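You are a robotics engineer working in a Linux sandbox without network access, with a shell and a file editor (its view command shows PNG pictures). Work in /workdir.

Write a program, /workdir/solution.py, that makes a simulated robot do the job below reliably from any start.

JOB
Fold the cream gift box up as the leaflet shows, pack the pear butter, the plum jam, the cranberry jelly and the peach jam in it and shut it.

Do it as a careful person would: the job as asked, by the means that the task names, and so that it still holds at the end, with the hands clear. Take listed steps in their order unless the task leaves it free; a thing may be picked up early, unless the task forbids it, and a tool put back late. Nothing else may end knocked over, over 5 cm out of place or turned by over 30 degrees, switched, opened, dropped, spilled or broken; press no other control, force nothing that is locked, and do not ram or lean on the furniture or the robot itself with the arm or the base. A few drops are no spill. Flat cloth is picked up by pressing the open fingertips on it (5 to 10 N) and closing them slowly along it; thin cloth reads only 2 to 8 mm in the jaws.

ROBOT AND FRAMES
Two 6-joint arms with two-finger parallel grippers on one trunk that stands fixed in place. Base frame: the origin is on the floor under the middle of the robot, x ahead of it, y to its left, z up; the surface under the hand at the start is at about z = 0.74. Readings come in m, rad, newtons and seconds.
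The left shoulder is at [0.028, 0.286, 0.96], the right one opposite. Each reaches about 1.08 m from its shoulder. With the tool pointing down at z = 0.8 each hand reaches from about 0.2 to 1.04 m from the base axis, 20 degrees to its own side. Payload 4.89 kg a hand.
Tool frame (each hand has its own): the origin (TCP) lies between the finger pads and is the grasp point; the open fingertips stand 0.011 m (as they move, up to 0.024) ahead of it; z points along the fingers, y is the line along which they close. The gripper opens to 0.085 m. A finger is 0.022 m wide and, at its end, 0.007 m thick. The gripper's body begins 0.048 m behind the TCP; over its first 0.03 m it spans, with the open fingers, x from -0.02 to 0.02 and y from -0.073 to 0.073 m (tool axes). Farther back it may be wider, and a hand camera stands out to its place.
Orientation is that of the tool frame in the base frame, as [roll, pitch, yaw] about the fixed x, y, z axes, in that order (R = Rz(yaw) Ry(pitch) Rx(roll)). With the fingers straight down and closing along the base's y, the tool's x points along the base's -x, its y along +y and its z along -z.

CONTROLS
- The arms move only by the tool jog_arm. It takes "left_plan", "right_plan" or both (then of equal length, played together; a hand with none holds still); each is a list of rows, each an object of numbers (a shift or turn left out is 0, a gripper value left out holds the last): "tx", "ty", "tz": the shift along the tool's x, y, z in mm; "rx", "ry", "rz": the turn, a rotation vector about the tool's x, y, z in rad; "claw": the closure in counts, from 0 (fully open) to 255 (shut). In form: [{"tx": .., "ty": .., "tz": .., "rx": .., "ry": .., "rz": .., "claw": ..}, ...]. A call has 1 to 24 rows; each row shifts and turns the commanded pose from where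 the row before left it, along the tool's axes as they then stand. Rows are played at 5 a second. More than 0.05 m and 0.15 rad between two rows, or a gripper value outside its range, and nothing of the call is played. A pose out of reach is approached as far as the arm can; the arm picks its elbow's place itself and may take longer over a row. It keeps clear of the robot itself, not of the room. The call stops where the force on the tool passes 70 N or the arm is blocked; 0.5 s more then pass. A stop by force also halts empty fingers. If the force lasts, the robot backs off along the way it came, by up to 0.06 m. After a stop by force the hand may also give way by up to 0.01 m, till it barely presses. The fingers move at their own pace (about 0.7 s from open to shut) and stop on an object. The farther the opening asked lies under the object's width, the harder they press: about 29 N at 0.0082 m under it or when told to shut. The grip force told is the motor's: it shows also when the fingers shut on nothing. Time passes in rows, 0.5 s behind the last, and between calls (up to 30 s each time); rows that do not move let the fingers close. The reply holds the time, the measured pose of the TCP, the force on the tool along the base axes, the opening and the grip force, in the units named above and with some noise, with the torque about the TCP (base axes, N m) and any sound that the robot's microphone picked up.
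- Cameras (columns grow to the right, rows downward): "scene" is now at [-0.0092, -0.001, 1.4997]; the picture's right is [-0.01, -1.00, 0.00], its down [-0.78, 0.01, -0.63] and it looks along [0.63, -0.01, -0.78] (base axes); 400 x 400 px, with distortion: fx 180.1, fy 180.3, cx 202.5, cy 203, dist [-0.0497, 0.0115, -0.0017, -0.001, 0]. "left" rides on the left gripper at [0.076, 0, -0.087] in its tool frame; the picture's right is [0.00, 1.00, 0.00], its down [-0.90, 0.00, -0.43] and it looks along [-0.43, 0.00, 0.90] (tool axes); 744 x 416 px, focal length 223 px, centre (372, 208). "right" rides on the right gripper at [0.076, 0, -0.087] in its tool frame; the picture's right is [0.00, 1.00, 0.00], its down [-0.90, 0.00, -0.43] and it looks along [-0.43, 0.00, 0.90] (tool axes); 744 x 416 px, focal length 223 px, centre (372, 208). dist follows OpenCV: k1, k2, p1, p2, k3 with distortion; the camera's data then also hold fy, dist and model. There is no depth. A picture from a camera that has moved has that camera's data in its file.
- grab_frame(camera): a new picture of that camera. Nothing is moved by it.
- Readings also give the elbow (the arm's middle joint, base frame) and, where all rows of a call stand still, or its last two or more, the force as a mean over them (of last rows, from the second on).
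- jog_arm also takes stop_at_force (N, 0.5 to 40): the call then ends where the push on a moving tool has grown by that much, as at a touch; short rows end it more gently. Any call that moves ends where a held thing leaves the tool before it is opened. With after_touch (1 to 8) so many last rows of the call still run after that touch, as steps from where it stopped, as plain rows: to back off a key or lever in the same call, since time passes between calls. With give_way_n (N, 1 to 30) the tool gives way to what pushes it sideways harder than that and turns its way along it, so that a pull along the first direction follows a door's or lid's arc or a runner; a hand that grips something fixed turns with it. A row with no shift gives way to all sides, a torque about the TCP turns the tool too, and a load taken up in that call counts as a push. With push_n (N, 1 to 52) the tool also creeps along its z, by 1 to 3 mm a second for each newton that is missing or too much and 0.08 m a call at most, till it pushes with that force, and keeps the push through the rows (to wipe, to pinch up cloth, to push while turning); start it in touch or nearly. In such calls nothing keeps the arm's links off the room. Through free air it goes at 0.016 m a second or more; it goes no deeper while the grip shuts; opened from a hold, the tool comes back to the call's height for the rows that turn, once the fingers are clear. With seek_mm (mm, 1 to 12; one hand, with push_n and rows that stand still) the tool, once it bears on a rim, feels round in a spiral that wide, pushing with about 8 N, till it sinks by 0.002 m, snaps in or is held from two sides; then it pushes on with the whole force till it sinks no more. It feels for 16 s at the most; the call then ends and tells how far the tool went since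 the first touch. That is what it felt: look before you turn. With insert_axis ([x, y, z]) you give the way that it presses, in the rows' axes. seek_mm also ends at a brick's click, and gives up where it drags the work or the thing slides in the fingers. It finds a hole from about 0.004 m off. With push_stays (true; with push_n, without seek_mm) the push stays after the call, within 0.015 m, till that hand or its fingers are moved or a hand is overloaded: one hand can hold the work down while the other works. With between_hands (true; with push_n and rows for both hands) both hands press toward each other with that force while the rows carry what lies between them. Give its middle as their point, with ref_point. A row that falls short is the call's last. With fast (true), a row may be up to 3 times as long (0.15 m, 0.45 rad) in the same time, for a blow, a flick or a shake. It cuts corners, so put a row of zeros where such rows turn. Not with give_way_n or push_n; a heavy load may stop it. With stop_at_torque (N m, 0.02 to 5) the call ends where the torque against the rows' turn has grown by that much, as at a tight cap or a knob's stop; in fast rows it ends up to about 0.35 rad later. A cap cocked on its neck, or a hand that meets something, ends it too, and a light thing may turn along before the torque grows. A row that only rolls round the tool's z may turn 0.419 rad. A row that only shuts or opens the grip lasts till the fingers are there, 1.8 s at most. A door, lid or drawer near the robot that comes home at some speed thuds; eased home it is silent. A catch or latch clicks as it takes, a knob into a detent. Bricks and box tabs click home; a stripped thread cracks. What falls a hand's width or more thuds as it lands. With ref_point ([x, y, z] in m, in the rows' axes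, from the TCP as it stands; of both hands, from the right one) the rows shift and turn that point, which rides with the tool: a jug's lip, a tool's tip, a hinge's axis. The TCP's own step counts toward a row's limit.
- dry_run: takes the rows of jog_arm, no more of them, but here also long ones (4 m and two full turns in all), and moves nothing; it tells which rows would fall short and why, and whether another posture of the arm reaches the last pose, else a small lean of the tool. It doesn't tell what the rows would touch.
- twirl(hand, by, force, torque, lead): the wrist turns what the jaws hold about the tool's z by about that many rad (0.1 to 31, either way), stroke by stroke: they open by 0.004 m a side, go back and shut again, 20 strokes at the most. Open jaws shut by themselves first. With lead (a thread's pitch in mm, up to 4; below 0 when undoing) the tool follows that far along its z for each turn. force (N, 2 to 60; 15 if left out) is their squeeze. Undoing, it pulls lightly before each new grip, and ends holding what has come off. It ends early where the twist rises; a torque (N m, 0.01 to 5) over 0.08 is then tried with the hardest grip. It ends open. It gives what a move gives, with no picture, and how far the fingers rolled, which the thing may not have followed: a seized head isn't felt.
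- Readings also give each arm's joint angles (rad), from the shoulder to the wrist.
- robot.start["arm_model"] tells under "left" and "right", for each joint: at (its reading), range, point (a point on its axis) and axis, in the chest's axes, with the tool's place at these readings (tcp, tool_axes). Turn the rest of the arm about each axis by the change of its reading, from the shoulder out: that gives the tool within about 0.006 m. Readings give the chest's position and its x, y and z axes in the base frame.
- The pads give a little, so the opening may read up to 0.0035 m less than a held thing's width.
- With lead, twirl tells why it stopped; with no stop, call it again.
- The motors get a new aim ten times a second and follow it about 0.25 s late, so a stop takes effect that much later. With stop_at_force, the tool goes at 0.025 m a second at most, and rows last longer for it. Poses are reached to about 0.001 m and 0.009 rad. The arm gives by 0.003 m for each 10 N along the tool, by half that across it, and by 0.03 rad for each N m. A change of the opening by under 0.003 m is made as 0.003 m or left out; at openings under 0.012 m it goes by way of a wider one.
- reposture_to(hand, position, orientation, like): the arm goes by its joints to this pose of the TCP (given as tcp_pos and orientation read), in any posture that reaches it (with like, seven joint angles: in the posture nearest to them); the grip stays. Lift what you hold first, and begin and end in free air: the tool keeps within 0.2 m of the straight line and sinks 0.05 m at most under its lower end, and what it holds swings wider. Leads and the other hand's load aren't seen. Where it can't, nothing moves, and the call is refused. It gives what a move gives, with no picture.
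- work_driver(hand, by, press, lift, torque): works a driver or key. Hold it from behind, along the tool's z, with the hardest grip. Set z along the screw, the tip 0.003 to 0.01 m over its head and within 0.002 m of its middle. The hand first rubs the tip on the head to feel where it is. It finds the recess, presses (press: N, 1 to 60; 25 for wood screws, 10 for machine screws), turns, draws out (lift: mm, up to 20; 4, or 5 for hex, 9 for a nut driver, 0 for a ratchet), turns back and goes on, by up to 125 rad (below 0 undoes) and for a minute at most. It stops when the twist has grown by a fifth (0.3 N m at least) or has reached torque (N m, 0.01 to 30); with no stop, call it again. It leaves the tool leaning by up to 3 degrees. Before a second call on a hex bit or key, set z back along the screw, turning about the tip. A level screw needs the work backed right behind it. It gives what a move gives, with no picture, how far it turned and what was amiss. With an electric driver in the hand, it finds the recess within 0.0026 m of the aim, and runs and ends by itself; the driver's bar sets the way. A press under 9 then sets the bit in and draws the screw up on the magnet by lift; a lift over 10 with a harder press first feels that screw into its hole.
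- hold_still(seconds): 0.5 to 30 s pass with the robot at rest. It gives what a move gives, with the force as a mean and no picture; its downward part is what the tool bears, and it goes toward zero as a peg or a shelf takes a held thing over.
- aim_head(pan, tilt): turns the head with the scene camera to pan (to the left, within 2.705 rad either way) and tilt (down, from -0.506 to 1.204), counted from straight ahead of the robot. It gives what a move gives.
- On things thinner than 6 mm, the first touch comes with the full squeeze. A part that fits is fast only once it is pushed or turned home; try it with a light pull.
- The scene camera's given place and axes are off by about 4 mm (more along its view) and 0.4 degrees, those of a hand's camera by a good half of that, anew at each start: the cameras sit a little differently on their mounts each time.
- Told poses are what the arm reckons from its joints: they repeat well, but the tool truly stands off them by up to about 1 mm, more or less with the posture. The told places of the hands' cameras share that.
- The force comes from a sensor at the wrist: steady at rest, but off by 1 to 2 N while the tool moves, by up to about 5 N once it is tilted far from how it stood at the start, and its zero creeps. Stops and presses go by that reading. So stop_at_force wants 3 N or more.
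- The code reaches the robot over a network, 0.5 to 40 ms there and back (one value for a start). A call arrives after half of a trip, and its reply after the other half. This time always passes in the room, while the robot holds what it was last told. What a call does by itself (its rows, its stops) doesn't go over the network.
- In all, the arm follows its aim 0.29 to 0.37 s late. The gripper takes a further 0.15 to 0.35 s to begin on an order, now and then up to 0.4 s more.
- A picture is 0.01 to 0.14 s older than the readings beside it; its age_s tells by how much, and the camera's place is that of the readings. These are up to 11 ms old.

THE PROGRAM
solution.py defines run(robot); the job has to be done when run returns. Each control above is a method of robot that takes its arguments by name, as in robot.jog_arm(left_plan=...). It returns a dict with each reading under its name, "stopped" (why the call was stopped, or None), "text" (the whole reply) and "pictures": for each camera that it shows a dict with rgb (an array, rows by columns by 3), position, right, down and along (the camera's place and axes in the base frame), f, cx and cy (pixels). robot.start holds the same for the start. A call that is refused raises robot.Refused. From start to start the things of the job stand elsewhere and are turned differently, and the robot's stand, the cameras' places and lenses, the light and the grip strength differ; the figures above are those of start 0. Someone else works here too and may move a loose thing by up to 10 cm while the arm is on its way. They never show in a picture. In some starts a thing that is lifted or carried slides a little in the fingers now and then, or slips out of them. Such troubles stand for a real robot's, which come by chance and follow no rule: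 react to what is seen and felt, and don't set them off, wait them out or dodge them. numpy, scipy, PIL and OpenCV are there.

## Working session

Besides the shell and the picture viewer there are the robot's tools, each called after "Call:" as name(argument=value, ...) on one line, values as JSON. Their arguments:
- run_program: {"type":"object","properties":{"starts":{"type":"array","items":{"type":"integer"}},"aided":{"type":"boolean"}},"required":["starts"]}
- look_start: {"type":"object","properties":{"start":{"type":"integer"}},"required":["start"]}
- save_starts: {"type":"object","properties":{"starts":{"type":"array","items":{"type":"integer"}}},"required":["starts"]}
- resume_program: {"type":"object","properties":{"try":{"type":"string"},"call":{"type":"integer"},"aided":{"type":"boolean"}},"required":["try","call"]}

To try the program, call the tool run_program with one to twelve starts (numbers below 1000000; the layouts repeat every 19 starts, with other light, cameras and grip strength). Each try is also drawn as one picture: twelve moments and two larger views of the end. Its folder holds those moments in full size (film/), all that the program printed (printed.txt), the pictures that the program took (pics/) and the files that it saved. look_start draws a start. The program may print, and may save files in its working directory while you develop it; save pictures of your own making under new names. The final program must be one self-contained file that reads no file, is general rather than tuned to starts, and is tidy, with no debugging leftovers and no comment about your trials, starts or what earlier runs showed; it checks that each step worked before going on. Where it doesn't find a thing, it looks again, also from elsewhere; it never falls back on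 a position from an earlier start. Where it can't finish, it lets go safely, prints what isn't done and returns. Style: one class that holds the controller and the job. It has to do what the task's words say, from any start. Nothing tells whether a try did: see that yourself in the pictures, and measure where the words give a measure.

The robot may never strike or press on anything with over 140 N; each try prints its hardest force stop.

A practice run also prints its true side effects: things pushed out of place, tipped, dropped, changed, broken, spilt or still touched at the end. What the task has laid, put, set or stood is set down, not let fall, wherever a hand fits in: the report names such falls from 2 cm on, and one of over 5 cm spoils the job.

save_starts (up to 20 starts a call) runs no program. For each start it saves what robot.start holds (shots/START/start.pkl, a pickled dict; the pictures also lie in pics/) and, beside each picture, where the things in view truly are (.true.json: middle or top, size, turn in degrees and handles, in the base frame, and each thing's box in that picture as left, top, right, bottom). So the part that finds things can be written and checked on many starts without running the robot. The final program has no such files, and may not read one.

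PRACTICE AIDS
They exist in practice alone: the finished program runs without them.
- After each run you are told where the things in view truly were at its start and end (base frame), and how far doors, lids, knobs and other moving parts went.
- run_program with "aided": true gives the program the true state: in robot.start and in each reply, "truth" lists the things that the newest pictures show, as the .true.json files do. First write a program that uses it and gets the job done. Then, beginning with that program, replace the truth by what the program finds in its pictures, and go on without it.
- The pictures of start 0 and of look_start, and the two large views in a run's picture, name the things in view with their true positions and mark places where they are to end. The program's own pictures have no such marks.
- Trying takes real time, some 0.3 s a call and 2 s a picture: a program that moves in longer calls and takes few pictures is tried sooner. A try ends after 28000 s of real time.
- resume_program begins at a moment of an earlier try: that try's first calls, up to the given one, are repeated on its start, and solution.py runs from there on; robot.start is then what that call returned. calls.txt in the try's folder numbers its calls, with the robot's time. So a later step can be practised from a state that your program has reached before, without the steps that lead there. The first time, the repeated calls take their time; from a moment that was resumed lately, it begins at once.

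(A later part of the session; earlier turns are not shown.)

View /workdir/view/one.png

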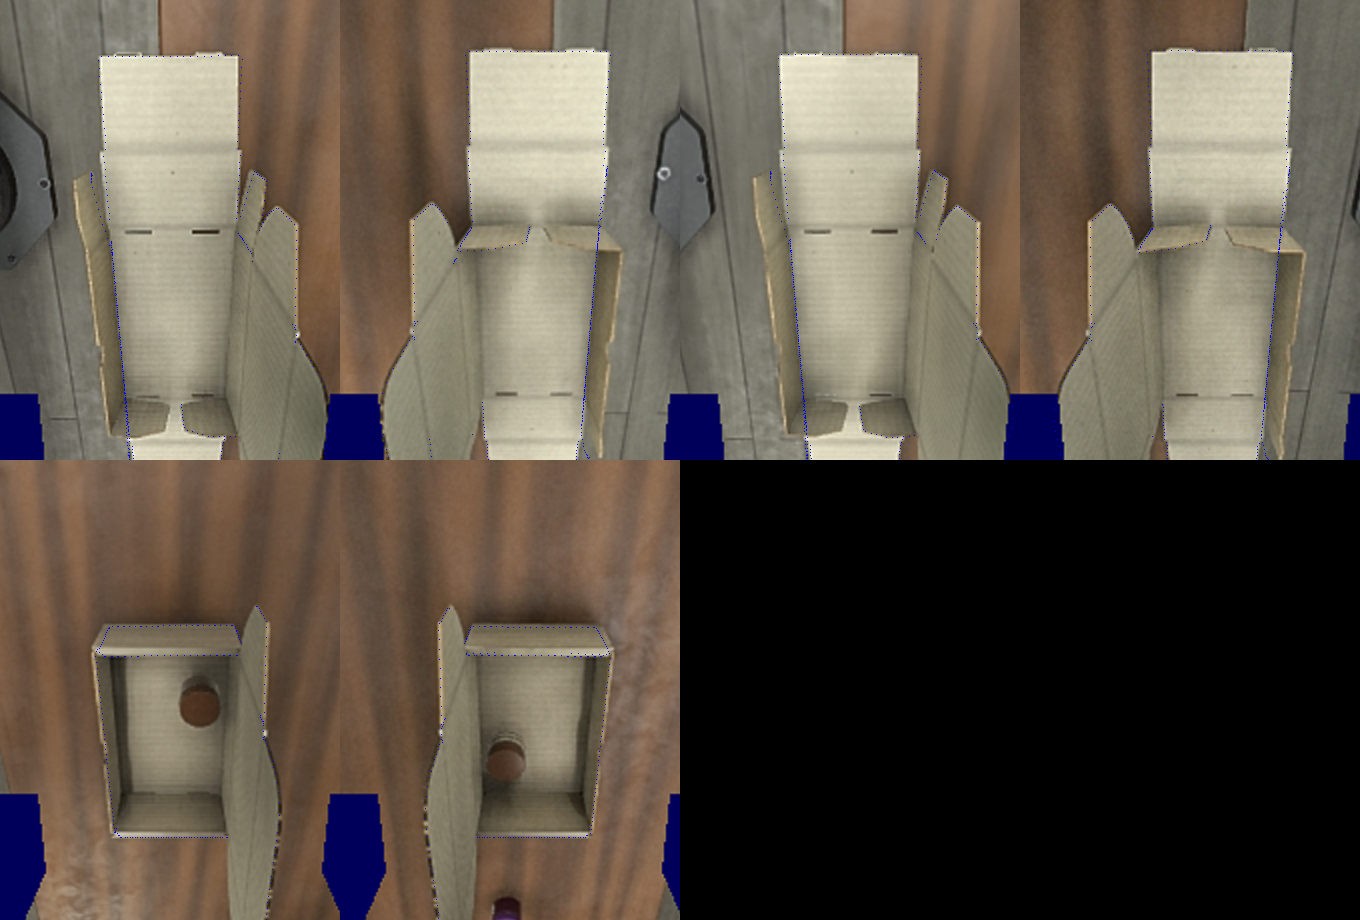

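```bash
cd /workdir; ls; wc -l src/*; ls runs | tail -20
```

```text
__pycache__
arm.py
brief.sh
build.sh
ed.py
exp
geo.py
lib.py
mk.sh
model.py
pics
resume.sh
runs
sheet.py
shots
solution.py
src
start0
tests
view
  154 src/a_head.py
  140 src/a_poses.py
  157 src/b_motion.py
  274 src/c_vision.py
  508 src/d_job.py
   81 src/z_dev.py
 1314 total
032_start103
032_start104
032_start105
034_start10
034_start2
034_start6
034_start8
035_start10
035_start2
035_start6
036_start2
037_start2
038_start1
038_start2
038_start3
038_start4
038_start5
038_start6
039_start4
039_start5
```

```bash
cd /workdir; cat src/a_head.py src/a_poses.py
```

```text
"""Folds a flat mailer blank into a box, packs four jars in it and shuts it.

Lengths are in mm and angles in degrees. Most poses are given in the box's frame: u to the right,
v toward the lid, w up, from the middle of its floor. A side is +1 (right) or -1 (left).
"""
import re
from functools import partial

import cv2
import numpy as np
from scipy.optimize import least_squares
from scipy.spatial.transform import Rotation

RIGHT, LEFT = 1, -1
SIDES = (LEFT, RIGHT)
HAND = {RIGHT: "right", LEFT: "left"}
TABLE_Z = 740.0
JAR_RADIUS, JAR_HEIGHT = 19.0, 36.0
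# The jars in the order of packing, each with its place in the box.
JARS = {"pear butter": (-29, 26), "plum jam": (-29, -19), "cranberry jelly": (29, 26), "peach jam": (29, -19)}
CARD_COLOUR = np.array([215.0, 210.0, 185.0])
# How far a hand camera may sit off its told place (mm) and axes (degrees).
MOUNT_SPREAD = np.array([2.5, 2.5, 2.5, 0.25, 0.25, 0.25])
# One half of the open hand as its own camera sees it, in focal lengths from the picture's middle.
HALF_HAND_IN_VIEW = [(0.26, 0.64), (0.4, 0.7), (0.44, 0.6), (0.31, 0.3), (0.33, 0.13), (0.47, 0.13),
                     (0.66, 0.37), (0.78, 0.43), (1.0, 0.44), (1.5, 0.96)]
# The hand as balls (x, y, z, radius in the tool's frame), and the corners of its shut fingertips.
HAND_BALLS = np.array([(0, k * y, z, r) for k in (-1, 1) for y, z, r in
                       ((35, 9, 10), (37, -12, 12), (53, -45, 20), (53, -70, 22))]
                      + [(0, 0, -80, 38), (0, 0, -135, 48), (81, 0, -97, 22)], float)
TIP_CORNERS = np.array([(x, k * y, z) for x in (-11, 11) for k in (-1, 1) for y, z in ((6.5, 0), (13, -7))])
OPEN, SHUT = 85.0, 0.0
EAR_FOLDED = 72
TRIES = 5
UP = np.array([0.0, 0.0, 1.0])
# The frame that the box has when it stands square to the robot, set on the floor's origin.
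SQUARE = {"x": 0.0, "y": 0.0, "yaw": -90.0}


def unit(vector):
    vector = np.asarray(vector, float)
    return vector / np.linalg.norm(vector, axis=-1, keepdims=True)


def about(axis, angle):
    return Rotation.from_euler(axis, angle, degrees=True)


def heading(angle):
    return np.array([np.cos(np.radians(angle)), np.sin(np.radians(angle))])


def mirrored(corners):
    return [(-u, v) for u, v in corners][::-1]


def symmetric(corners):
    return corners + mirrored(corners)


# ---------------------------------------------------------------------- the shape of the card

def blank_panels():
    """Each panel's parent, a point on its crease, the way out from that crease and its corners."""
    def strip(near, far, half):
        return [(near, -half), (far, -half), (far, half), (near, half)]

    ear = [(93, 57), (144.5, 57.5), (144.5, 100), (120, 114.5), (93, 117.5)]
    wing = [(88.5, 120), (104, 124), (119, 134), (133, 150), (142, 169), (142, 206), (88.5, 226)]
    panels = {
        "floor": (None, None, None, symmetric([(95.5, -56), (95.5, 56)])),
        "front": ("floor", (0, -56), (0, -1), symmetric([(93, -118), (93, -56)])),
        "back": ("floor", (0, 56), (0, 1), symmetric([(93, 56), (93, 118)])),
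        "lid": ("back", (0, 118), (0, 1), symmetric([(88.5, 118), (88.5, 228)])),
        "tuck": ("lid", (0, 228), (0, 1), symmetric([(84.5, 228), (84.5, 270), (80, 281), (70, 285.5)])),
    }
    for side, hand in HAND.items():
        for name, parent, u, corners in (
            ("front ear", "front", 93, [(a, -b) for a, b in ear][::-1]),
            ("back ear", "back", 93, ear),
            ("outer wall", "floor", 95.5, strip(95.5, 158, 55.5)),
            ("wall top", f"{hand} outer wall", 158, strip(158, 163, 54)),
            ("inner wall", f"{hand} wall top", 163, strip(163, 224, 53)),
            ("wing", "lid", 88.5, wing),
        ):
            corners = corners if side == RIGHT else mirrored(corners)
            panels[f"{hand} {name}"] = (parent, (u * side, 0), (side, 0), corners)
    return panels


PANELS = blank_panels()
CORNERS = [np.array(panel[3], float) for panel in PANELS.values()]


def rim_samples(spacing=5.0):
    """Points round the panels of the flat blank, with the rim's direction and the panel's number."""
    points, directions, owners = [], [], []
    for index, corners in enumerate(CORNERS):
        for start, end in zip(corners, np.roll(corners, -1, axis=0)):
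            count = int(np.linalg.norm(end - start) / spacing)
            for share in (np.arange(count) + 0.5) / max(count, 1):
                points.append([*(start + share * (end - start)), 0, 1])
                directions.append([*unit(end - start), 0, 0])
                owners.append(index)
    return np.array(points), np.array(directions), np.array(owners)


RIM, RIM_DIRECTION, RIM_PANEL = rim_samples()


def panel_frames(state):
    """Where each panel lies in the base frame, for the card's x, y, yaw and crease angles."""
    frames = {}
    for name, (parent, point, out, _) in PANELS.items():
        frame = np.eye(4)
        if parent is None:
            frame[:3, :3] = about("z", state["yaw"]).as_matrix()
            frame[:3, 3] = state["x"], state["y"], TABLE_Z + 1
        else:
            frame[:3, :3] = cv2.Rodrigues(np.array([out[1], -out[0], 0]) * np.radians(state[name]))[0]
            frame[:3, 3] = (*point, 0) - frame[:3, :2] @ point
            frame = frames[parent] @ frame
        frames[name] = frame
    return np.array(list(frames.values()))


def placed(frames, vectors, owners):
    return np.einsum("nij,nj->ni", frames[owners, :3], vectors)


def card_distance(frames, eye, rays):
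    """How far each unit ray from the eye goes before it meets the card."""
    distance = np.full(len(rays), np.inf)
    for frame, corners in zip(frames, CORNERS):
        origin, local = (eye - frame[:3, 3]) @ frame[:3, :3], rays @ frame[:3, :3]
        reach = -origin[2] / (local[:, 2] + 1e-12)
        offset = (origin[:2] + reach[:, None] * local[:, :2])[:, None] - corners
        edges = np.roll(corners, -1, axis=0) - corners
        inside = (edges[:, 0] * offset[..., 1] >= edges[:, 1] * offset[..., 0]).all(axis=1)
        distance = np.where(inside & (reach > 0), np.minimum(distance, reach), distance)
    return distance


def sample(image, pixels):
    """The image's values at an array of pixel positions; NaN outside it."""
    flat = pixels.reshape(-1, pixels.shape[-2], 2).astype(np.float32)
    values = cv2.remap(image, flat[..., 0], flat[..., 1], cv2.INTER_LINEAR, borderValue=(np.nan,) * 4)
    return values.reshape(pixels.shape[:-1] + image.shape[2:])


def plane(xs, ys, height):
    """A grid of base-frame points at a height over the table: rows go with x, columns with y."""
    x, y = np.meshgrid(xs, ys, indexing="ij")
    return np.dstack([x, y, np.full(x.shape, TABLE_Z + height)])


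# ---------------------------------------------------------------------- poses of a hand
# A pose is the TCP's place, the tool's turn and the gap between the fingers (None leaves it).

def tool(side_lean=0, back_lean=0, spin=0):
    """Fingers down and closing along u; then spun, and leaned toward +u and toward +v."""
    down = Rotation.from_matrix([[0, -1, 0], [-1, 0, 0], [0, 0, -1]])
    return about("x", -back_lean) * about("y", side_lean) * down * about("z", spin)


def finger_reach(gap):
    """How far the fingertips stand ahead of the TCP at a gap."""
    return 11 + (np.sqrt(57.1 ** 2 - (gap / 2 - 4.9) ** 2) - 43) * 13 / 14


def claw_counts(gap):
    return float(np.clip(255 * (41.2 - np.degrees(np.arcsin((gap / 2 - 4.9) / 57.1))) / 46.1, 0, 255))


def tip(point, turn, gap=None, ahead=24.0):
    """The pose in which the shut fingers would end at a point."""
    return np.asarray(point, float) - turn.apply((0, 0, ahead)), turn, gap


def shifted(pose, offset, gap=None):
    return pose[0] + offset, pose[1], gap


def backed(pose, distance, gap=None):
    return shifted(pose, pose[1].apply((0, 0, -distance)), gap)


def standoff(turn, normal):
    """How far the middle of the shut fingertips is from a face that they touch."""
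    return np.max(-turn.apply(TIP_CORNERS) @ normal)


def behind_panel(hinge, out, radius, angle, turn, clearance=0, up=UP):
    """Shut fingers against the back of a panel that has swung from 'out' toward 'up' by an angle."""
    (cos, sin), out = heading(angle), np.array(out, float)
    normal = out * sin - up * cos
    contact = hinge + radius * (out * cos + up * sin)
    return tip(contact + normal * (standoff(turn, normal) + 0.8 + clearance), turn, SHUT)


JAR_GRIP, GRIP_HEIGHT = tool(0, -23), 40.0
FLOOR_HOLD = tool(-35, -15)
# Views of the table: the TCP's distance from the middle, its x and height, the lean and the spin.
SURVEY_VIEWS = [(220, 620, 400, -10, 0), (250, 740, 400, 0, 90), (330, 680, 340, -20, 0), (150, 660, 360, 0, 90)]


def ready_pose(side, gap=None):
    return np.array([230.0 * side, -50, 200]), tool(0, -10), gap


def look_pose(side):
    return np.array([130.0 * side, 10, 310]), tool(5 * side, 0, -90 * side), OPEN


def low_look_pose(side):
    return np.array([230.0 * side, 0, 110]), tool(50 * side, 0, -90 * side), OPEN


def lid_lift_pose(angle):
    return behind_panel((66, 56, 1), (0, 1, 0), 185, angle, tool(58), np.interp(angle, [0, 80], [10, 0]))


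def back_wall_pose(angle):
    turn = tool(np.interp(angle, [110, 140], [58, 35]), np.interp(angle, [70, 100], [0, 10]))
    radius = np.interp(angle, [100, 140], [185, 52])
    return behind_panel((66, 56, 1), (0, 1, 0), radius, angle, turn, np.interp(angle, [0, 80], [10, 0]))


def front_wall_pose(angle):
    turn = tool(20, -30)
    if angle >= 60:
        return behind_panel((35, -56, 1), (0, -1, 0), 46, angle, turn)
    cos, sin = heading(angle)
    return tip((35, -56 - 62 * cos, 62 * sin) + tool(0, -30).apply((11.5, 0, 16)), turn, SHUT)


def ear_pose(side, end, angle):
    """Against an ear of the back wall (end +1) or of the front wall (end -1)."""
    lean = np.interp(angle, [90, 150], [50 if end > 0 else 40, 35])
    turn = tool(side * lean, end * np.interp(angle, [0, 60, 130], [12, 0, -27 if end > 0 else -10]))
    return behind_panel((93 * side, 56.5 * end, 15), (side, 0, 0), 36, angle, turn, up=np.array([0, -end, 0.0]))


def side_lift_pose(side, hinge_u, radius, angle):
    """Under a side panel: in from beyond the table's edge, then up and in toward its middle."""
    turn = about("z", side * np.interp(angle, [20, 70], [-18, 0])) * tool(side * np.interp(angle, [20, 70], [66, 58]))
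    hinge = (hinge_u * side, np.interp(angle, [30, 80], [-45, -8]), 1.5)
    return behind_panel(hinge, (side, 0, 0), radius, angle, turn, np.interp(angle, [0, 60], [9, 0]))


def roll_pose(side, outer, fold, radius):
    """One finger on the inner wall, which is folded so far over the outer; the other backs the outer."""
    hinge, normal = np.array([95.5, 1]), heading(outer + fold - 90)
    contact = hinge + 62.5 * heading(outer) + 5 * heading(outer + min(fold, 90)) + radius * heading(outer + fold)
    lean, gap = 55, 60
    if outer >= 70:
        backing = hinge + np.interp(fold, [100, 150], [28, 62.5 - radius]) * heading(outer)
        span = backing + 0.8 * (heading(outer - 90) - normal) - contact
        lean, gap = np.degrees(np.arctan2(-span[1], span[0])), np.linalg.norm(span)
    across, along = -heading(-lean), -heading(90 - lean)
    bulge = max(-(y * across + z * along) @ normal for y, z in ((0, 0), (6.5, 0), (13, -7)))
    u, w = contact + normal * (bulge + 0.8) - across * gap / 2 - along * finger_reach(gap)
    return np.array([u * side, -18, w]), tool(side * lean), gap


# The outer wall's angle, the fold and the finger's radius along the roll of a side.
ROLL = [(47, 40, 40), (60, 55, 40), (75, 66, 39), (87, 76, 38), (90, 88, 37), (90, 103, 36), (90, 120, 37),
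        (90, 135, 44), (90, 150, 52), (90, 165, 53), (90, 173, 51), (90, 180, 52)]
LID_HINGE = np.array([0, 56, 63.0])


def tuck_grip_pose(lid, tuck, gap=None):
    """The left hand's fingers either side of the tuck flap, from its free end."""
    tilt, flap = about("x", lid), about("x", lid + tuck)
    return tip(LID_HINGE + tilt.apply((-45, 0, 110)) + flap.apply((0, 0, 26)), flap * tool(spin=90), gap)


def wing_grip_pose(side, lid, wing, gap=None):
    tilt, flap = about("x", lid), about("x", lid) * about("z", -wing * side)
    point = LID_HINGE + tilt.apply((88.5 * side, 0, 60)) + flap.apply((34 * side, 0, 0))
    return tip(point, flap * tool(33 * side, 0, -90 * side), gap)


def lid_push_pose(lid, height=50):
    """Spread fingers on the back of the lid, so far from its hinge."""
    cos, sin = heading(lid)
    point = LID_HINGE + (-5, np.interp(lid, [75, 90], [10, 0]) - height * sin, height * cos)
    return tip(point, tool(), 78, finger_reach(78))


def tuck_push_pose(v, w):
    """Shut fingers from the front, with their lower corner at this place."""
    turn = tool(0, -55)
    return tip((10, v, w) + turn.apply((11, 0, 0)), turn, SHUT)
```

```bash
cd /workdir; cat src/b_motion.py
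```

```text
class GiftBoxJob:
    """Moves the hands, keeps what the cameras have shown of the card and the jars, and does the job."""

    def __init__(self, robot):
        self.robot = robot
        self.reading = robot.start
        self.aim = {side: self.measured(side) for side in SIDES}
        self.clicks = 0
        self.carrier = None
        self.mount = {side: np.zeros(6) for side in SIDES}
        self.gain = {side: np.ones(3) for side in SIDES}
        self.card = dict.fromkeys(["x", "y", "yaw", *PANELS], 0.0)
        self.edge = None
        self.jars = {}
        self.packed = []

    # ------------------------------------------------------------------ moving the hands

    def measured(self, side):
        hand = HAND[side]
        turn = Rotation.from_euler("xyz", self.reading[f"{hand}_orientation"])
        return 1000 * np.array(self.reading[f"{hand}_tcp_pos"]), turn, None

    def gap(self, side):
        return 1000 * self.reading[f"{HAND[side]}_finger_gap"]

    def force(self, side):
        """The force on a hand, along the box's axes."""
        return about("z", -self.card["yaw"]).apply(self.reading[f"{HAND[side]}_force"])

    def note(self, reply):
        self.reading = reply
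        self.clicks += sum(line.count("click") for line in re.findall("heard:.*", reply["text"]))

    def wait(self, seconds):
        self.note(self.robot.hold_still(seconds=seconds))

    def in_base(self, pose, frame=None):
        """A pose of the box's frame, or of another frame on the table, in the base frame."""
        frame = frame or self.card
        turn = about("z", frame["yaw"])
        return turn.apply(pose[0]) + (frame["x"], frame["y"], TABLE_Z), turn * pose[1], pose[2]

    def in_box(self, place):
        """The u and v of a place on the table."""
        return about("z", -self.card["yaw"]).apply((place[0] - self.card["x"], place[1] - self.card["y"], 0))[:2]

    def steps(self, paths, step, turn):
        """Cuts the hands' paths into equally many poses, at most so many mm and degrees apart."""
        tracks = {side: [self.aim[side]] for side in paths}
        for index in range(max(map(len, paths.values()))):
            legs = {}
            for side, path in paths.items():
                start, end = tracks[side][-1], path[min(index, len(path) - 1)]
                legs[side] = start, end[0] - start[0], (start[1].inv() * end[1]).as_rotvec(), end[2]
            count = 1 + int(max(max(np.linalg.norm(shift) / step, np.degrees(np.linalg.norm(spin)) / turn)
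                                for _, shift, spin, _ in legs.values()) - 1e-6)
            for side, (start, shift, spin, gap) in legs.items():
                tracks[side] += [(start[0] + share * shift, start[1] * Rotation.from_rotvec(share * spin), gap)
                                 for share in np.arange(1, count + 1) / count]
        return {side: track[1:] for side, track in tracks.items()}

    @staticmethod
    def row(start, end):
        values = [*start[1].inv().apply(end[0] - start[0]), *(start[1].inv() * end[1]).as_rotvec()]
        row = dict(zip(("tx", "ty", "tz", "rx", "ry", "rz"), map(float, values)))
        return row if end[2] is None else dict(row, claw=claw_counts(end[2]))

    def move(self, paths, step=40.0, turn=7.5, hold=0, touch=None):
        """Takes hands through base-frame poses. Returns False if the touch asked for ended it early."""
        tracks = self.steps(paths, step, turn)
        idle = {side: [self.aim[side]] for side in SIDES if side not in paths}
        for track in tracks.values():
            track += [(*track[-1][:2], None)] * hold
        while any(tracks.values()):
            stop = self.play({side: track[:24] for side, track in tracks.items()}, touch)
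            if self.carrier and ("left the tool" in stop or self.gap(self.carrier) < 30):
                self.carrier = None
                raise RuntimeError("a jar slipped out of the fingers")
            if not stop:
                tracks = {side: track[24:] for side, track in tracks.items()}
            elif "left the tool" in stop:
                # Card that slides off the fingers also stops both hands: press again and go on.
                if idle:
                    self.move(idle)
                played = int(re.search(r"row (\d+)", stop).group(1))
                rest = {side: track[played - 1:] for side, track in tracks.items()}
                tracks = self.steps(rest, 1.01 * step, 1.01 * turn)
            elif "as was asked" in stop:
                return False
            else:
                raise RuntimeError(f"a move was stopped: {stop}")
        if hold:
            self.correct_aims(paths)
        return True

    def play(self, tracks, touch):
        """Sends one call of rows; returns why it stopped, if it did."""
        plans = {f"{HAND[side]}_plan": list(map(self.row, [self.aim[side], *track], track))
                 for side, track in tracks.items()}
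        self.note(self.robot.jog_arm(**plans, **({"stop_at_force": touch} if touch else {})))
        stop = self.reading["stopped"] or ("out of reach" if "out of reach" in self.reading["text"] else "")
        self.aim.update({side: self.measured(side) for side in SIDES} if stop else
                        {side: track[-1] for side, track in tracks.items()})
        return stop

    def correct_aims(self, sides):
        """Rows are relative, so errors add up: a free hand at rest is taken to be where it reads."""
        for side in sides:
            (aimed, aimed_turn, _), (place, turn, _) = self.aim[side], self.measured(side)
            if np.linalg.norm(self.force(side)) < 3.5:
                self.aim[side] = (place if np.linalg.norm(place - aimed) > 1.3 else aimed,
                                  turn if (turn * aimed_turn.inv()).magnitude() > 0.012 else aimed_turn, None)

    def together(self, paths, frame=None, **options):
        return self.move({side: [self.in_base(pose, frame) for pose in path] for side, path in paths.items()},
                         **options)

    def go(self, side, *poses, **options):
        """Takes one hand through poses of the box's frame."""
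        return self.together({side: poses}, **options)

    def grip(self, side, gap, hold=2):
        """Sets the fingers to a gap and returns the gap that they reach."""
        self.move({side: [shifted(self.aim[side], 0, gap)]}, hold=hold)
        return self.gap(side)

    def press(self, side, u, v, turn, force=23):
        """Holds the card down on the table with the fingertips; returns where they are aimed."""
        point = np.array([u, v, 0.5 + standoff(turn, UP)])
        self.go(side, tip(point + 5 * UP, turn), hold=1)
        rest = self.force(side)
        for _ in range(6):
            pose = tip(point, turn)
            self.go(side, pose, step=2, hold=1)
            felt = self.force(side) - rest
            if felt[2] > force - 3 and np.hypot(*felt[:2]) < 3:
                break
            point += felt[0] / 8, felt[1] / 8, -min(3, (force + 1 - felt[2]) / 5)
        if felt[2] < force / 2:
            raise RuntimeError("the fingers found no card to hold down")
        return pose

    def pinch_wall(self, side, v=-18, depth=25, turn=tool()):
        """Takes hold of a finished side wall from above; returns the pose."""
        pose = tip((93 * side, v, depth), turn)
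        self.go(side, backed(pose, 80, 34), pose)
        if not 4 < self.grip(side, SHUT, 5) < 10:
            raise RuntimeError(f"the {HAND[side]} wall is not between the fingers")
        return pose

    def let_go(self, side, gap=30, distance=80):
        """Opens the fingers to a gap and draws them straight back."""
        self.grip(side, gap, 4)
        self.move({side: [backed(self.aim[side], distance)]})
```

```bash
cd /workdir; cat src/c_vision.py
```

```text
    # ------------------------------------------------------------------ cameras

    def photograph(self, side):
        return self.prepare(side, self.robot.grab_frame(camera=HAND[side])["pictures"][HAND[side]])

    def prepare(self, side, picture):
        """Adds a colour-balanced image to a picture; NaN marks where the hand's own fingers are."""
        image = picture["rgb"] * self.gain[side].astype(np.float32)
        fingers = (picture["cx"], picture["cy"]) + picture["f"] * np.array(symmetric(HALF_HAND_IN_VIEW))
        cv2.fillPoly(image, [fingers.astype(np.int32)], (np.nan,) * 3)
        return dict(picture, side=side, image=image)

    def camera(self, picture, mount=None):
        """The camera's place and axes, put right by what is known of its mount."""
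        mount = self.mount[picture["side"]] if mount is None else mount
        axes = np.array([picture["right"], picture["down"], picture["along"]], float).T
        eye = 1000 * np.array(picture["position"]) + axes @ mount[:3]
        return eye, axes @ cv2.Rodrigues(np.radians(mount[3:]))[0]

    def project(self, picture, points, mount=None):
        eye, axes = self.camera(picture, mount)
        local = (points - eye) @ axes
        depth = np.maximum(local[..., 2], 1.0)
        x, y = local[..., 0] / depth, local[..., 1] / depth
        if "dist" in picture:
            k1, k2, p1, p2, k3 = picture["dist"]
            r2 = x * x + y * y
            scale = 1 + r2 * (k1 + r2 * (k2 + r2 * k3))
            x, y = (x * scale + 2 * p1 * x * y + p2 * (r2 + 2 * x * x),
                    y * scale + 2 * p2 * x * y + p1 * (r2 + 2 * y * y))
        return np.stack([picture["cx"] - 0.5 + picture["f"] * x,
                         picture["cy"] - 0.5 + picture.get("fy", picture["f"]) * y], axis=-1)

    def seen(self, picture, points):
        """The colours in which a picture shows these points."""
        return sample(picture["image"], self.project(picture, points))

    # ------------------------------------------------------------------ seeing the card

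    def match_blank(self, pictures):
        """Finds the flat blank anywhere on the table by its outline; returns how well it fits."""
        step, half = 6.0, 52
        xs, ys = np.arange(100, 1400, step), np.arange(-800, 800, step)
        layers = []
        for picture in pictures:
            blue = self.seen(picture, plane(xs, ys, 1))[..., 2]
            dark, light = np.nanpercentile(blue, [30, 97])
            layers.append(np.clip((blue - dark) / (light - dark) * 4 - 2, -1, 1))
        light = (np.nansum(layers, axis=0) / np.maximum(np.isfinite(layers).sum(axis=0), 1)).astype(np.float32)
        best = -np.inf
        for yaw in range(-180, 180, 3):
            shape = np.zeros((2 * half + 1,) * 2, np.uint8)
            for corners in CORNERS:
                turned = corners @ about("z", yaw).as_matrix()[:2, :2].T / step + half
                cv2.fillPoly(shape, [np.round(turned[:, ::-1]).astype(np.int32)], 1)
            outside = cv2.dilate(shape, np.ones((7, 7))) - shape
            template = (shape / shape.sum() - outside / outside.sum()).astype(np.float32)
            _, score, _, (column, row) = cv2.minMaxLoc(cv2.matchTemplate(light, template, cv2.TM_CCORR))
            if score > best:
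                best = score
                self.card.update(x=xs[row + half], y=ys[column + half], yaw=float(yaw))
        return best / 2

    def outline(self, picture, state):
        """The rim points at which the card stands out in a picture: numbers, pixels and normals."""
        frames, (eye, _) = panel_frames(state), self.camera(picture)
        points, directions = placed(frames, RIM, RIM_PANEL), placed(frames, RIM_DIRECTION, RIM_PANEL)
        distance = np.linalg.norm(points - eye, axis=1)
        across = 2.5 * unit(np.cross(points - eye, directions))
        behind = [card_distance(frames, eye, unit(points + k * across - eye)) - distance for k in (-1, 1)]
        chosen = np.flatnonzero((np.minimum(*behind) > -9) & (np.maximum(*behind) > 9))
        pixels = self.project(picture, points[chosen])
        along = unit(self.project(picture, points[chosen] + directions[chosen]) - pixels + 1e-9)
        return chosen, pixels, along[:, ::-1] * (1, -1)

    @staticmethod
    def steepness(picture, pixels, normals, reach):
        """How fast the colour changes along each normal, out to so many pixels either way."""
        offsets = np.arange(-reach - 1, reach + 1.1, 0.5)
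        line = pixels[:, None] + offsets[:, None] * normals[:, None]
        along = (normals[:, ::-1] * (1, -1))[:, None]
        colour = sum(sample(picture["image"], line + k * along) for k in (-1.5, 0, 1.5)) / 3
        shade = np.sqrt(colour + 10)
        change = shade[:, 4:] - shade[:, :-4]
        return offsets[2:-2], np.hypot(change.mean(axis=2), 2 * (change[..., 0] - change[..., 1]))

    def edge_marks(self, pictures, state):
        """For each point of the card's outline, from 0 to 1, how clearly the pictures show an edge there."""
        marks = []
        for picture in pictures:
            _, pixels, normals = self.outline(picture, state)
            offsets, steep = self.steepness(picture, pixels, normals, 5)
            steep = steep[np.isfinite(steep).all(axis=1)]
            near = (steep * np.exp(-(offsets / 3) ** 2)).max(axis=1)
            marks.append(np.minimum(near / (steep.max(axis=1) + 0.3), 0.8) / 0.8)
        return np.concatenate(marks)

    def edge_points(self, picture, reach):
        """Pairs points of the card's outline with the nearest clear edge in a picture."""
        chosen, pixels, normals = self.outline(picture, self.card)
        offsets, steep = self.steepness(picture, pixels, normals, reach)
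        steep = cv2.GaussianBlur(steep, (5, 1), 1.0)
        rows = np.arange(len(chosen))
        peak = np.nan_to_num(steep * np.exp(-0.5 * (offsets / reach) ** 2))[:, 1:-1].argmax(axis=1) + 1
        before, top, after = (steep[rows, peak + k] for k in (-1, 0, 1))
        shift = offsets[peak] + np.clip(0.25 * (after - before) / (2 * top - before - after + 1e-6), -0.5, 0.5)
        clear = np.isfinite(steep).all(axis=1) & (top > 0.5)
        return chosen[clear], (pixels + shift[:, None] * normals)[clear], normals[clear]

    def fit_card(self, pictures, creases=(), reaches=(9, 5, 3), calibrate=False):
        """Fits the card's place, these creases and, if asked, the mounts; returns the share borne out."""
        names = ["x", "y", "yaw", *creases]
        for reach in reaches:
            matches = [(picture, *self.edge_points(picture, reach)) for picture in pictures]
            start = np.array([self.card[name] for name in names])

            def unpack(values):
                state = dict(self.card, **dict(zip(names, start + values[:len(names)])))
                mounts = dict(zip(SIDES, values[len(names):].reshape(2, 6))) if calibrate else self.mount
                return state, mounts

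            def misfit(values):
                state, mounts = unpack(values)
                frames = panel_frames(state)
                errors = [0.1 * values[:len(names)]]
                for picture, chosen, pixels, normals in matches:
                    points = placed(frames, RIM[chosen], RIM_PANEL[chosen])
                    offset = self.project(picture, points, mounts[picture["side"]]) - pixels
                    errors.append((offset * normals).sum(axis=1))
                if calibrate:
                    errors += [np.tile(mounts[side] / MOUNT_SPREAD / 2, 8) for side in SIDES]
                return np.concatenate(errors)

            guess = np.concatenate([np.zeros(len(names))] + [self.mount[side] for side in SIDES if calibrate])
            result = least_squares(misfit, guess, loss="cauchy", f_scale=reach / 4, max_nfev=12)
            self.card, self.mount = unpack(result.x)
        marks = self.edge_marks(pictures, self.card)
        return marks.sum() / (len(marks) + 3)

    def scan_crease(self, pictures, crease, low, high):
        """Sets a crease to the angle, within this range, that the pictures bear out best."""
        def evidence(angle):
            return np.sum(self.edge_marks(pictures, dict(self.card, **{crease: angle})) - 0.75)

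        self.card[crease] = max(np.arange(low, high, 1.0 if crease in ("back", "lid") else 3.0), key=evidence)

    def read_card(self, pictures, creases=()):
        """Measures the card's place and these creases; returns how well the pictures bear that out."""
        raised = [wall for wall in ("back", "front") if self.card[wall] > 60 and wall not in creases]
        for wall in raised:
            self.scan_crease(pictures, wall, 74, 102)
        for crease in creases:
            self.scan_crease(pictures, crease, -15, 115)
        return self.fit_card(pictures, [*raised, *creases])

    def search_card(self, pictures):
        """Tries places round the card's last one and keeps that where its outline lies on the most edges."""
        shifts = plane(np.arange(-125, 126, 5), np.arange(-125, 126, 5), -TABLE_Z).reshape(-1, 1, 3)
        edges = []
        for picture in pictures:
            shade = cv2.GaussianBlur(np.sqrt(picture["image"] + 10), (5, 5), 1.0)
            rise = np.hypot(*np.gradient(shade, axis=(0, 1))).mean(axis=2)
            edges.append(cv2.GaussianBlur(np.clip(np.nan_to_num(rise) - 0.1, 0, 0.25), (0, 0), 2.0))
        best, last = -np.inf, dict(self.card)
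        for yaw in last["yaw"] + np.arange(-36, 37, 3):
            state, scores = dict(last, yaw=yaw), 0
            for picture, edge in zip(pictures, edges):
                chosen = self.outline(picture, state)[0][::2]
                points = placed(panel_frames(state), RIM[chosen], RIM_PANEL[chosen]) + shifts
                scores += np.nan_to_num(sample(edge, self.project(picture, points))).mean(axis=1)
            if scores.max() > best:
                best, (dx, dy, _) = scores.max(), shifts[scores.argmax(), 0]
                self.card.update(x=last["x"] + dx, y=last["y"] + dy, yaw=yaw)

    def balance(self, pictures):
        """Sets one camera's gains so that the flat blank shows in its known colour."""
        inner = placed(panel_frames(self.card), RIM * (0.6, 0.3, 1, 1), 0 * RIM_PANEL)[None]
        colours = np.vstack([self.seen(picture, inner)[0] for picture in pictures])
        if np.isfinite(colours).any():
            self.gain[pictures[0]["side"]] *= CARD_COLOUR / np.nanmedian(colours, axis=0)

    # ------------------------------------------------------------------ seeing the table and the jars

    def woodiness(self, picture, points):
        colour = self.seen(picture, points) + 5
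        return np.log(colour[..., 0] / colour[..., 1])

    def find_edge(self, pictures):
        """The table's near edge: its x straight ahead and its slant; None if it isn't seen."""
        xs, ys = np.arange(400, 750, 1.0), np.arange(-450, 451, 10.0)
        rises = []
        for picture in pictures:
            wood = cv2.GaussianBlur(self.woodiness(picture, plane(xs, ys, 0)), (1, 5), 1.5)
            rises.append(np.clip(np.nan_to_num(np.roll(wood, -2, axis=0) - np.roll(wood, 2, axis=0)), -0.3, 0.3))
        rise, best = np.mean(rises, axis=0), (0.02, None)
        for slant in np.arange(-12, 12.1, 0.25):
            rows = np.arange(10, len(xs) - 10)[:, None] - np.round(ys * np.tan(np.radians(slant))).astype(int)
            scores = rise[np.clip(rows, 5, len(xs) - 6), np.arange(len(ys))].mean(axis=1)
            if scores.max() > best[0]:
                best = scores.max(), (xs[10 + scores.argmax()], slant)
        return best[1]

    def jar_evidence(self, picture, xs, ys):
        """For a grid of places: how much a jar seems to stand there, and its lid's colour.

        A jar has an even lid with a rim, a darker body under it and two flanks that stand out.
        """
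        step, tops = xs[1] - xs[0], plane(xs, ys, JAR_HEIGHT)
        eye, _ = self.camera(picture)
        toward = np.degrees(np.arctan2(eye[1] - tops[..., 1], eye[0] - tops[..., 0]))
        shades = dict(picture, image=np.log(cv2.GaussianBlur(picture["image"], (3, 3), 0.7) + 12))
        middle = self.seen(shades, tops)

        def ring(radius):
            shifts = [radius / step * heading(angle) for angle in range(0, 360, 24)]
            return np.array([cv2.warpAffine(middle, np.float32([[1, 0, dy], [0, 1, dx]]), middle.shape[1::-1],
                                            borderValue=(np.nan,) * 3) for dx, dy in shifts])

        def body(turn, radius, depth):
            return self.seen(shades, tops + np.dstack([*radius * heading(toward + turn), 0 * toward - depth]))

        inner, outer = JAR_RADIUS - step - 1, JAR_RADIUS + step + 0.5
        inside = ring(inner)
        lid = (inside.mean(axis=0) + middle) / 2
        uneven = np.abs(inside - lid).mean(axis=(0, 3))
        rim = np.minimum(np.abs(inside - ring(outer)).mean(axis=3), 0.3).mean(axis=0)
        darker = np.mean([np.clip((lid - body(turn, JAR_RADIUS + 2, 4)).mean(axis=2), -0.1, 0.4)
                          for turn in (-55, -28, 0, 28, 55)], axis=0)
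        flanks = [np.mean([np.abs(body(turn, inner, depth) - body(turn, outer, depth)) for depth in (10, 20, 30)],
                          axis=(0, 3)) for turn in (-88, 88)]
        return (rim + 0.7 * darker - 1.2 * uneven) * np.minimum(np.minimum(*flanks) / 0.22, 1), np.exp(lid) - 12

    @staticmethod
    def lid_likeness(colour):
        """How much a colour is like that of each jar's lid: brown, purple, red and orange."""
        red, green, blue = np.moveaxis(np.maximum(np.nan_to_num(colour), 1), -1, 0)
        yellowish = green - blue > 0.22 * (red - blue)
        warm = (red > 1.08 * green) & (red > blue) & yellowish
        return np.array([warm * np.clip((130 - red + blue) / 40, 0, 1),
                         (blue > 1.12 * green) & (blue > 0.85 * red),
                         (red > 1.25 * green) & (red > 1.25 * blue) & ~yellowish,
                         warm * np.clip((red - blue - 50) / 50, 0, 1)])

    def jar_maps(self, pictures, xs, ys):
        """For each jar and each place of a grid, how surely the pictures show it standing there."""
        total, count = 0, 0
        for picture in pictures:
            score, colour = self.jar_evidence(picture, xs, ys)
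            total += np.nan_to_num(score) * self.lid_likeness(colour)
            count += np.isfinite(score)
        return dict(zip(JARS, total / np.maximum(count, min(2, len(pictures)))))

    def find_jars(self, pictures, names, xs, ys):
        """Finds these jars on a grid of places, the brown one last; returns whether all were seen."""
        places, maps = plane(xs, ys, 0)[..., :2], self.jar_maps(pictures, xs, ys)
        known = {name: place for name, place in self.jars.items() if name not in names}
        for name in reversed(names):
            scores = maps[name] * (places[..., 0] > self.edge[0] + 5)
            for place in known.values():
                scores = scores * (np.linalg.norm(places - place, axis=2) > 33)
            if scores.max() < 0.1:
                return False
            known[name] = places.reshape(-1, 2)[scores.argmax()]
        self.jars = known
        return True

    def find_jars_on_table(self, pictures, names):
        return self.find_jars(pictures, names, np.arange(self.edge[0] - 20, 1080, 3.0), np.arange(-660, 660, 3.0))

    def centre_jar(self, picture, name):
        """Finds a jar exactly in a close picture, near where it was; returns whether it is there."""
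        return all(self.find_jars([picture], [name], *(np.arange(-reach, reach, step) + at for at in self.jars[name]))
                   for reach, step in ((150, 2.5), (30, 1.0)))
```

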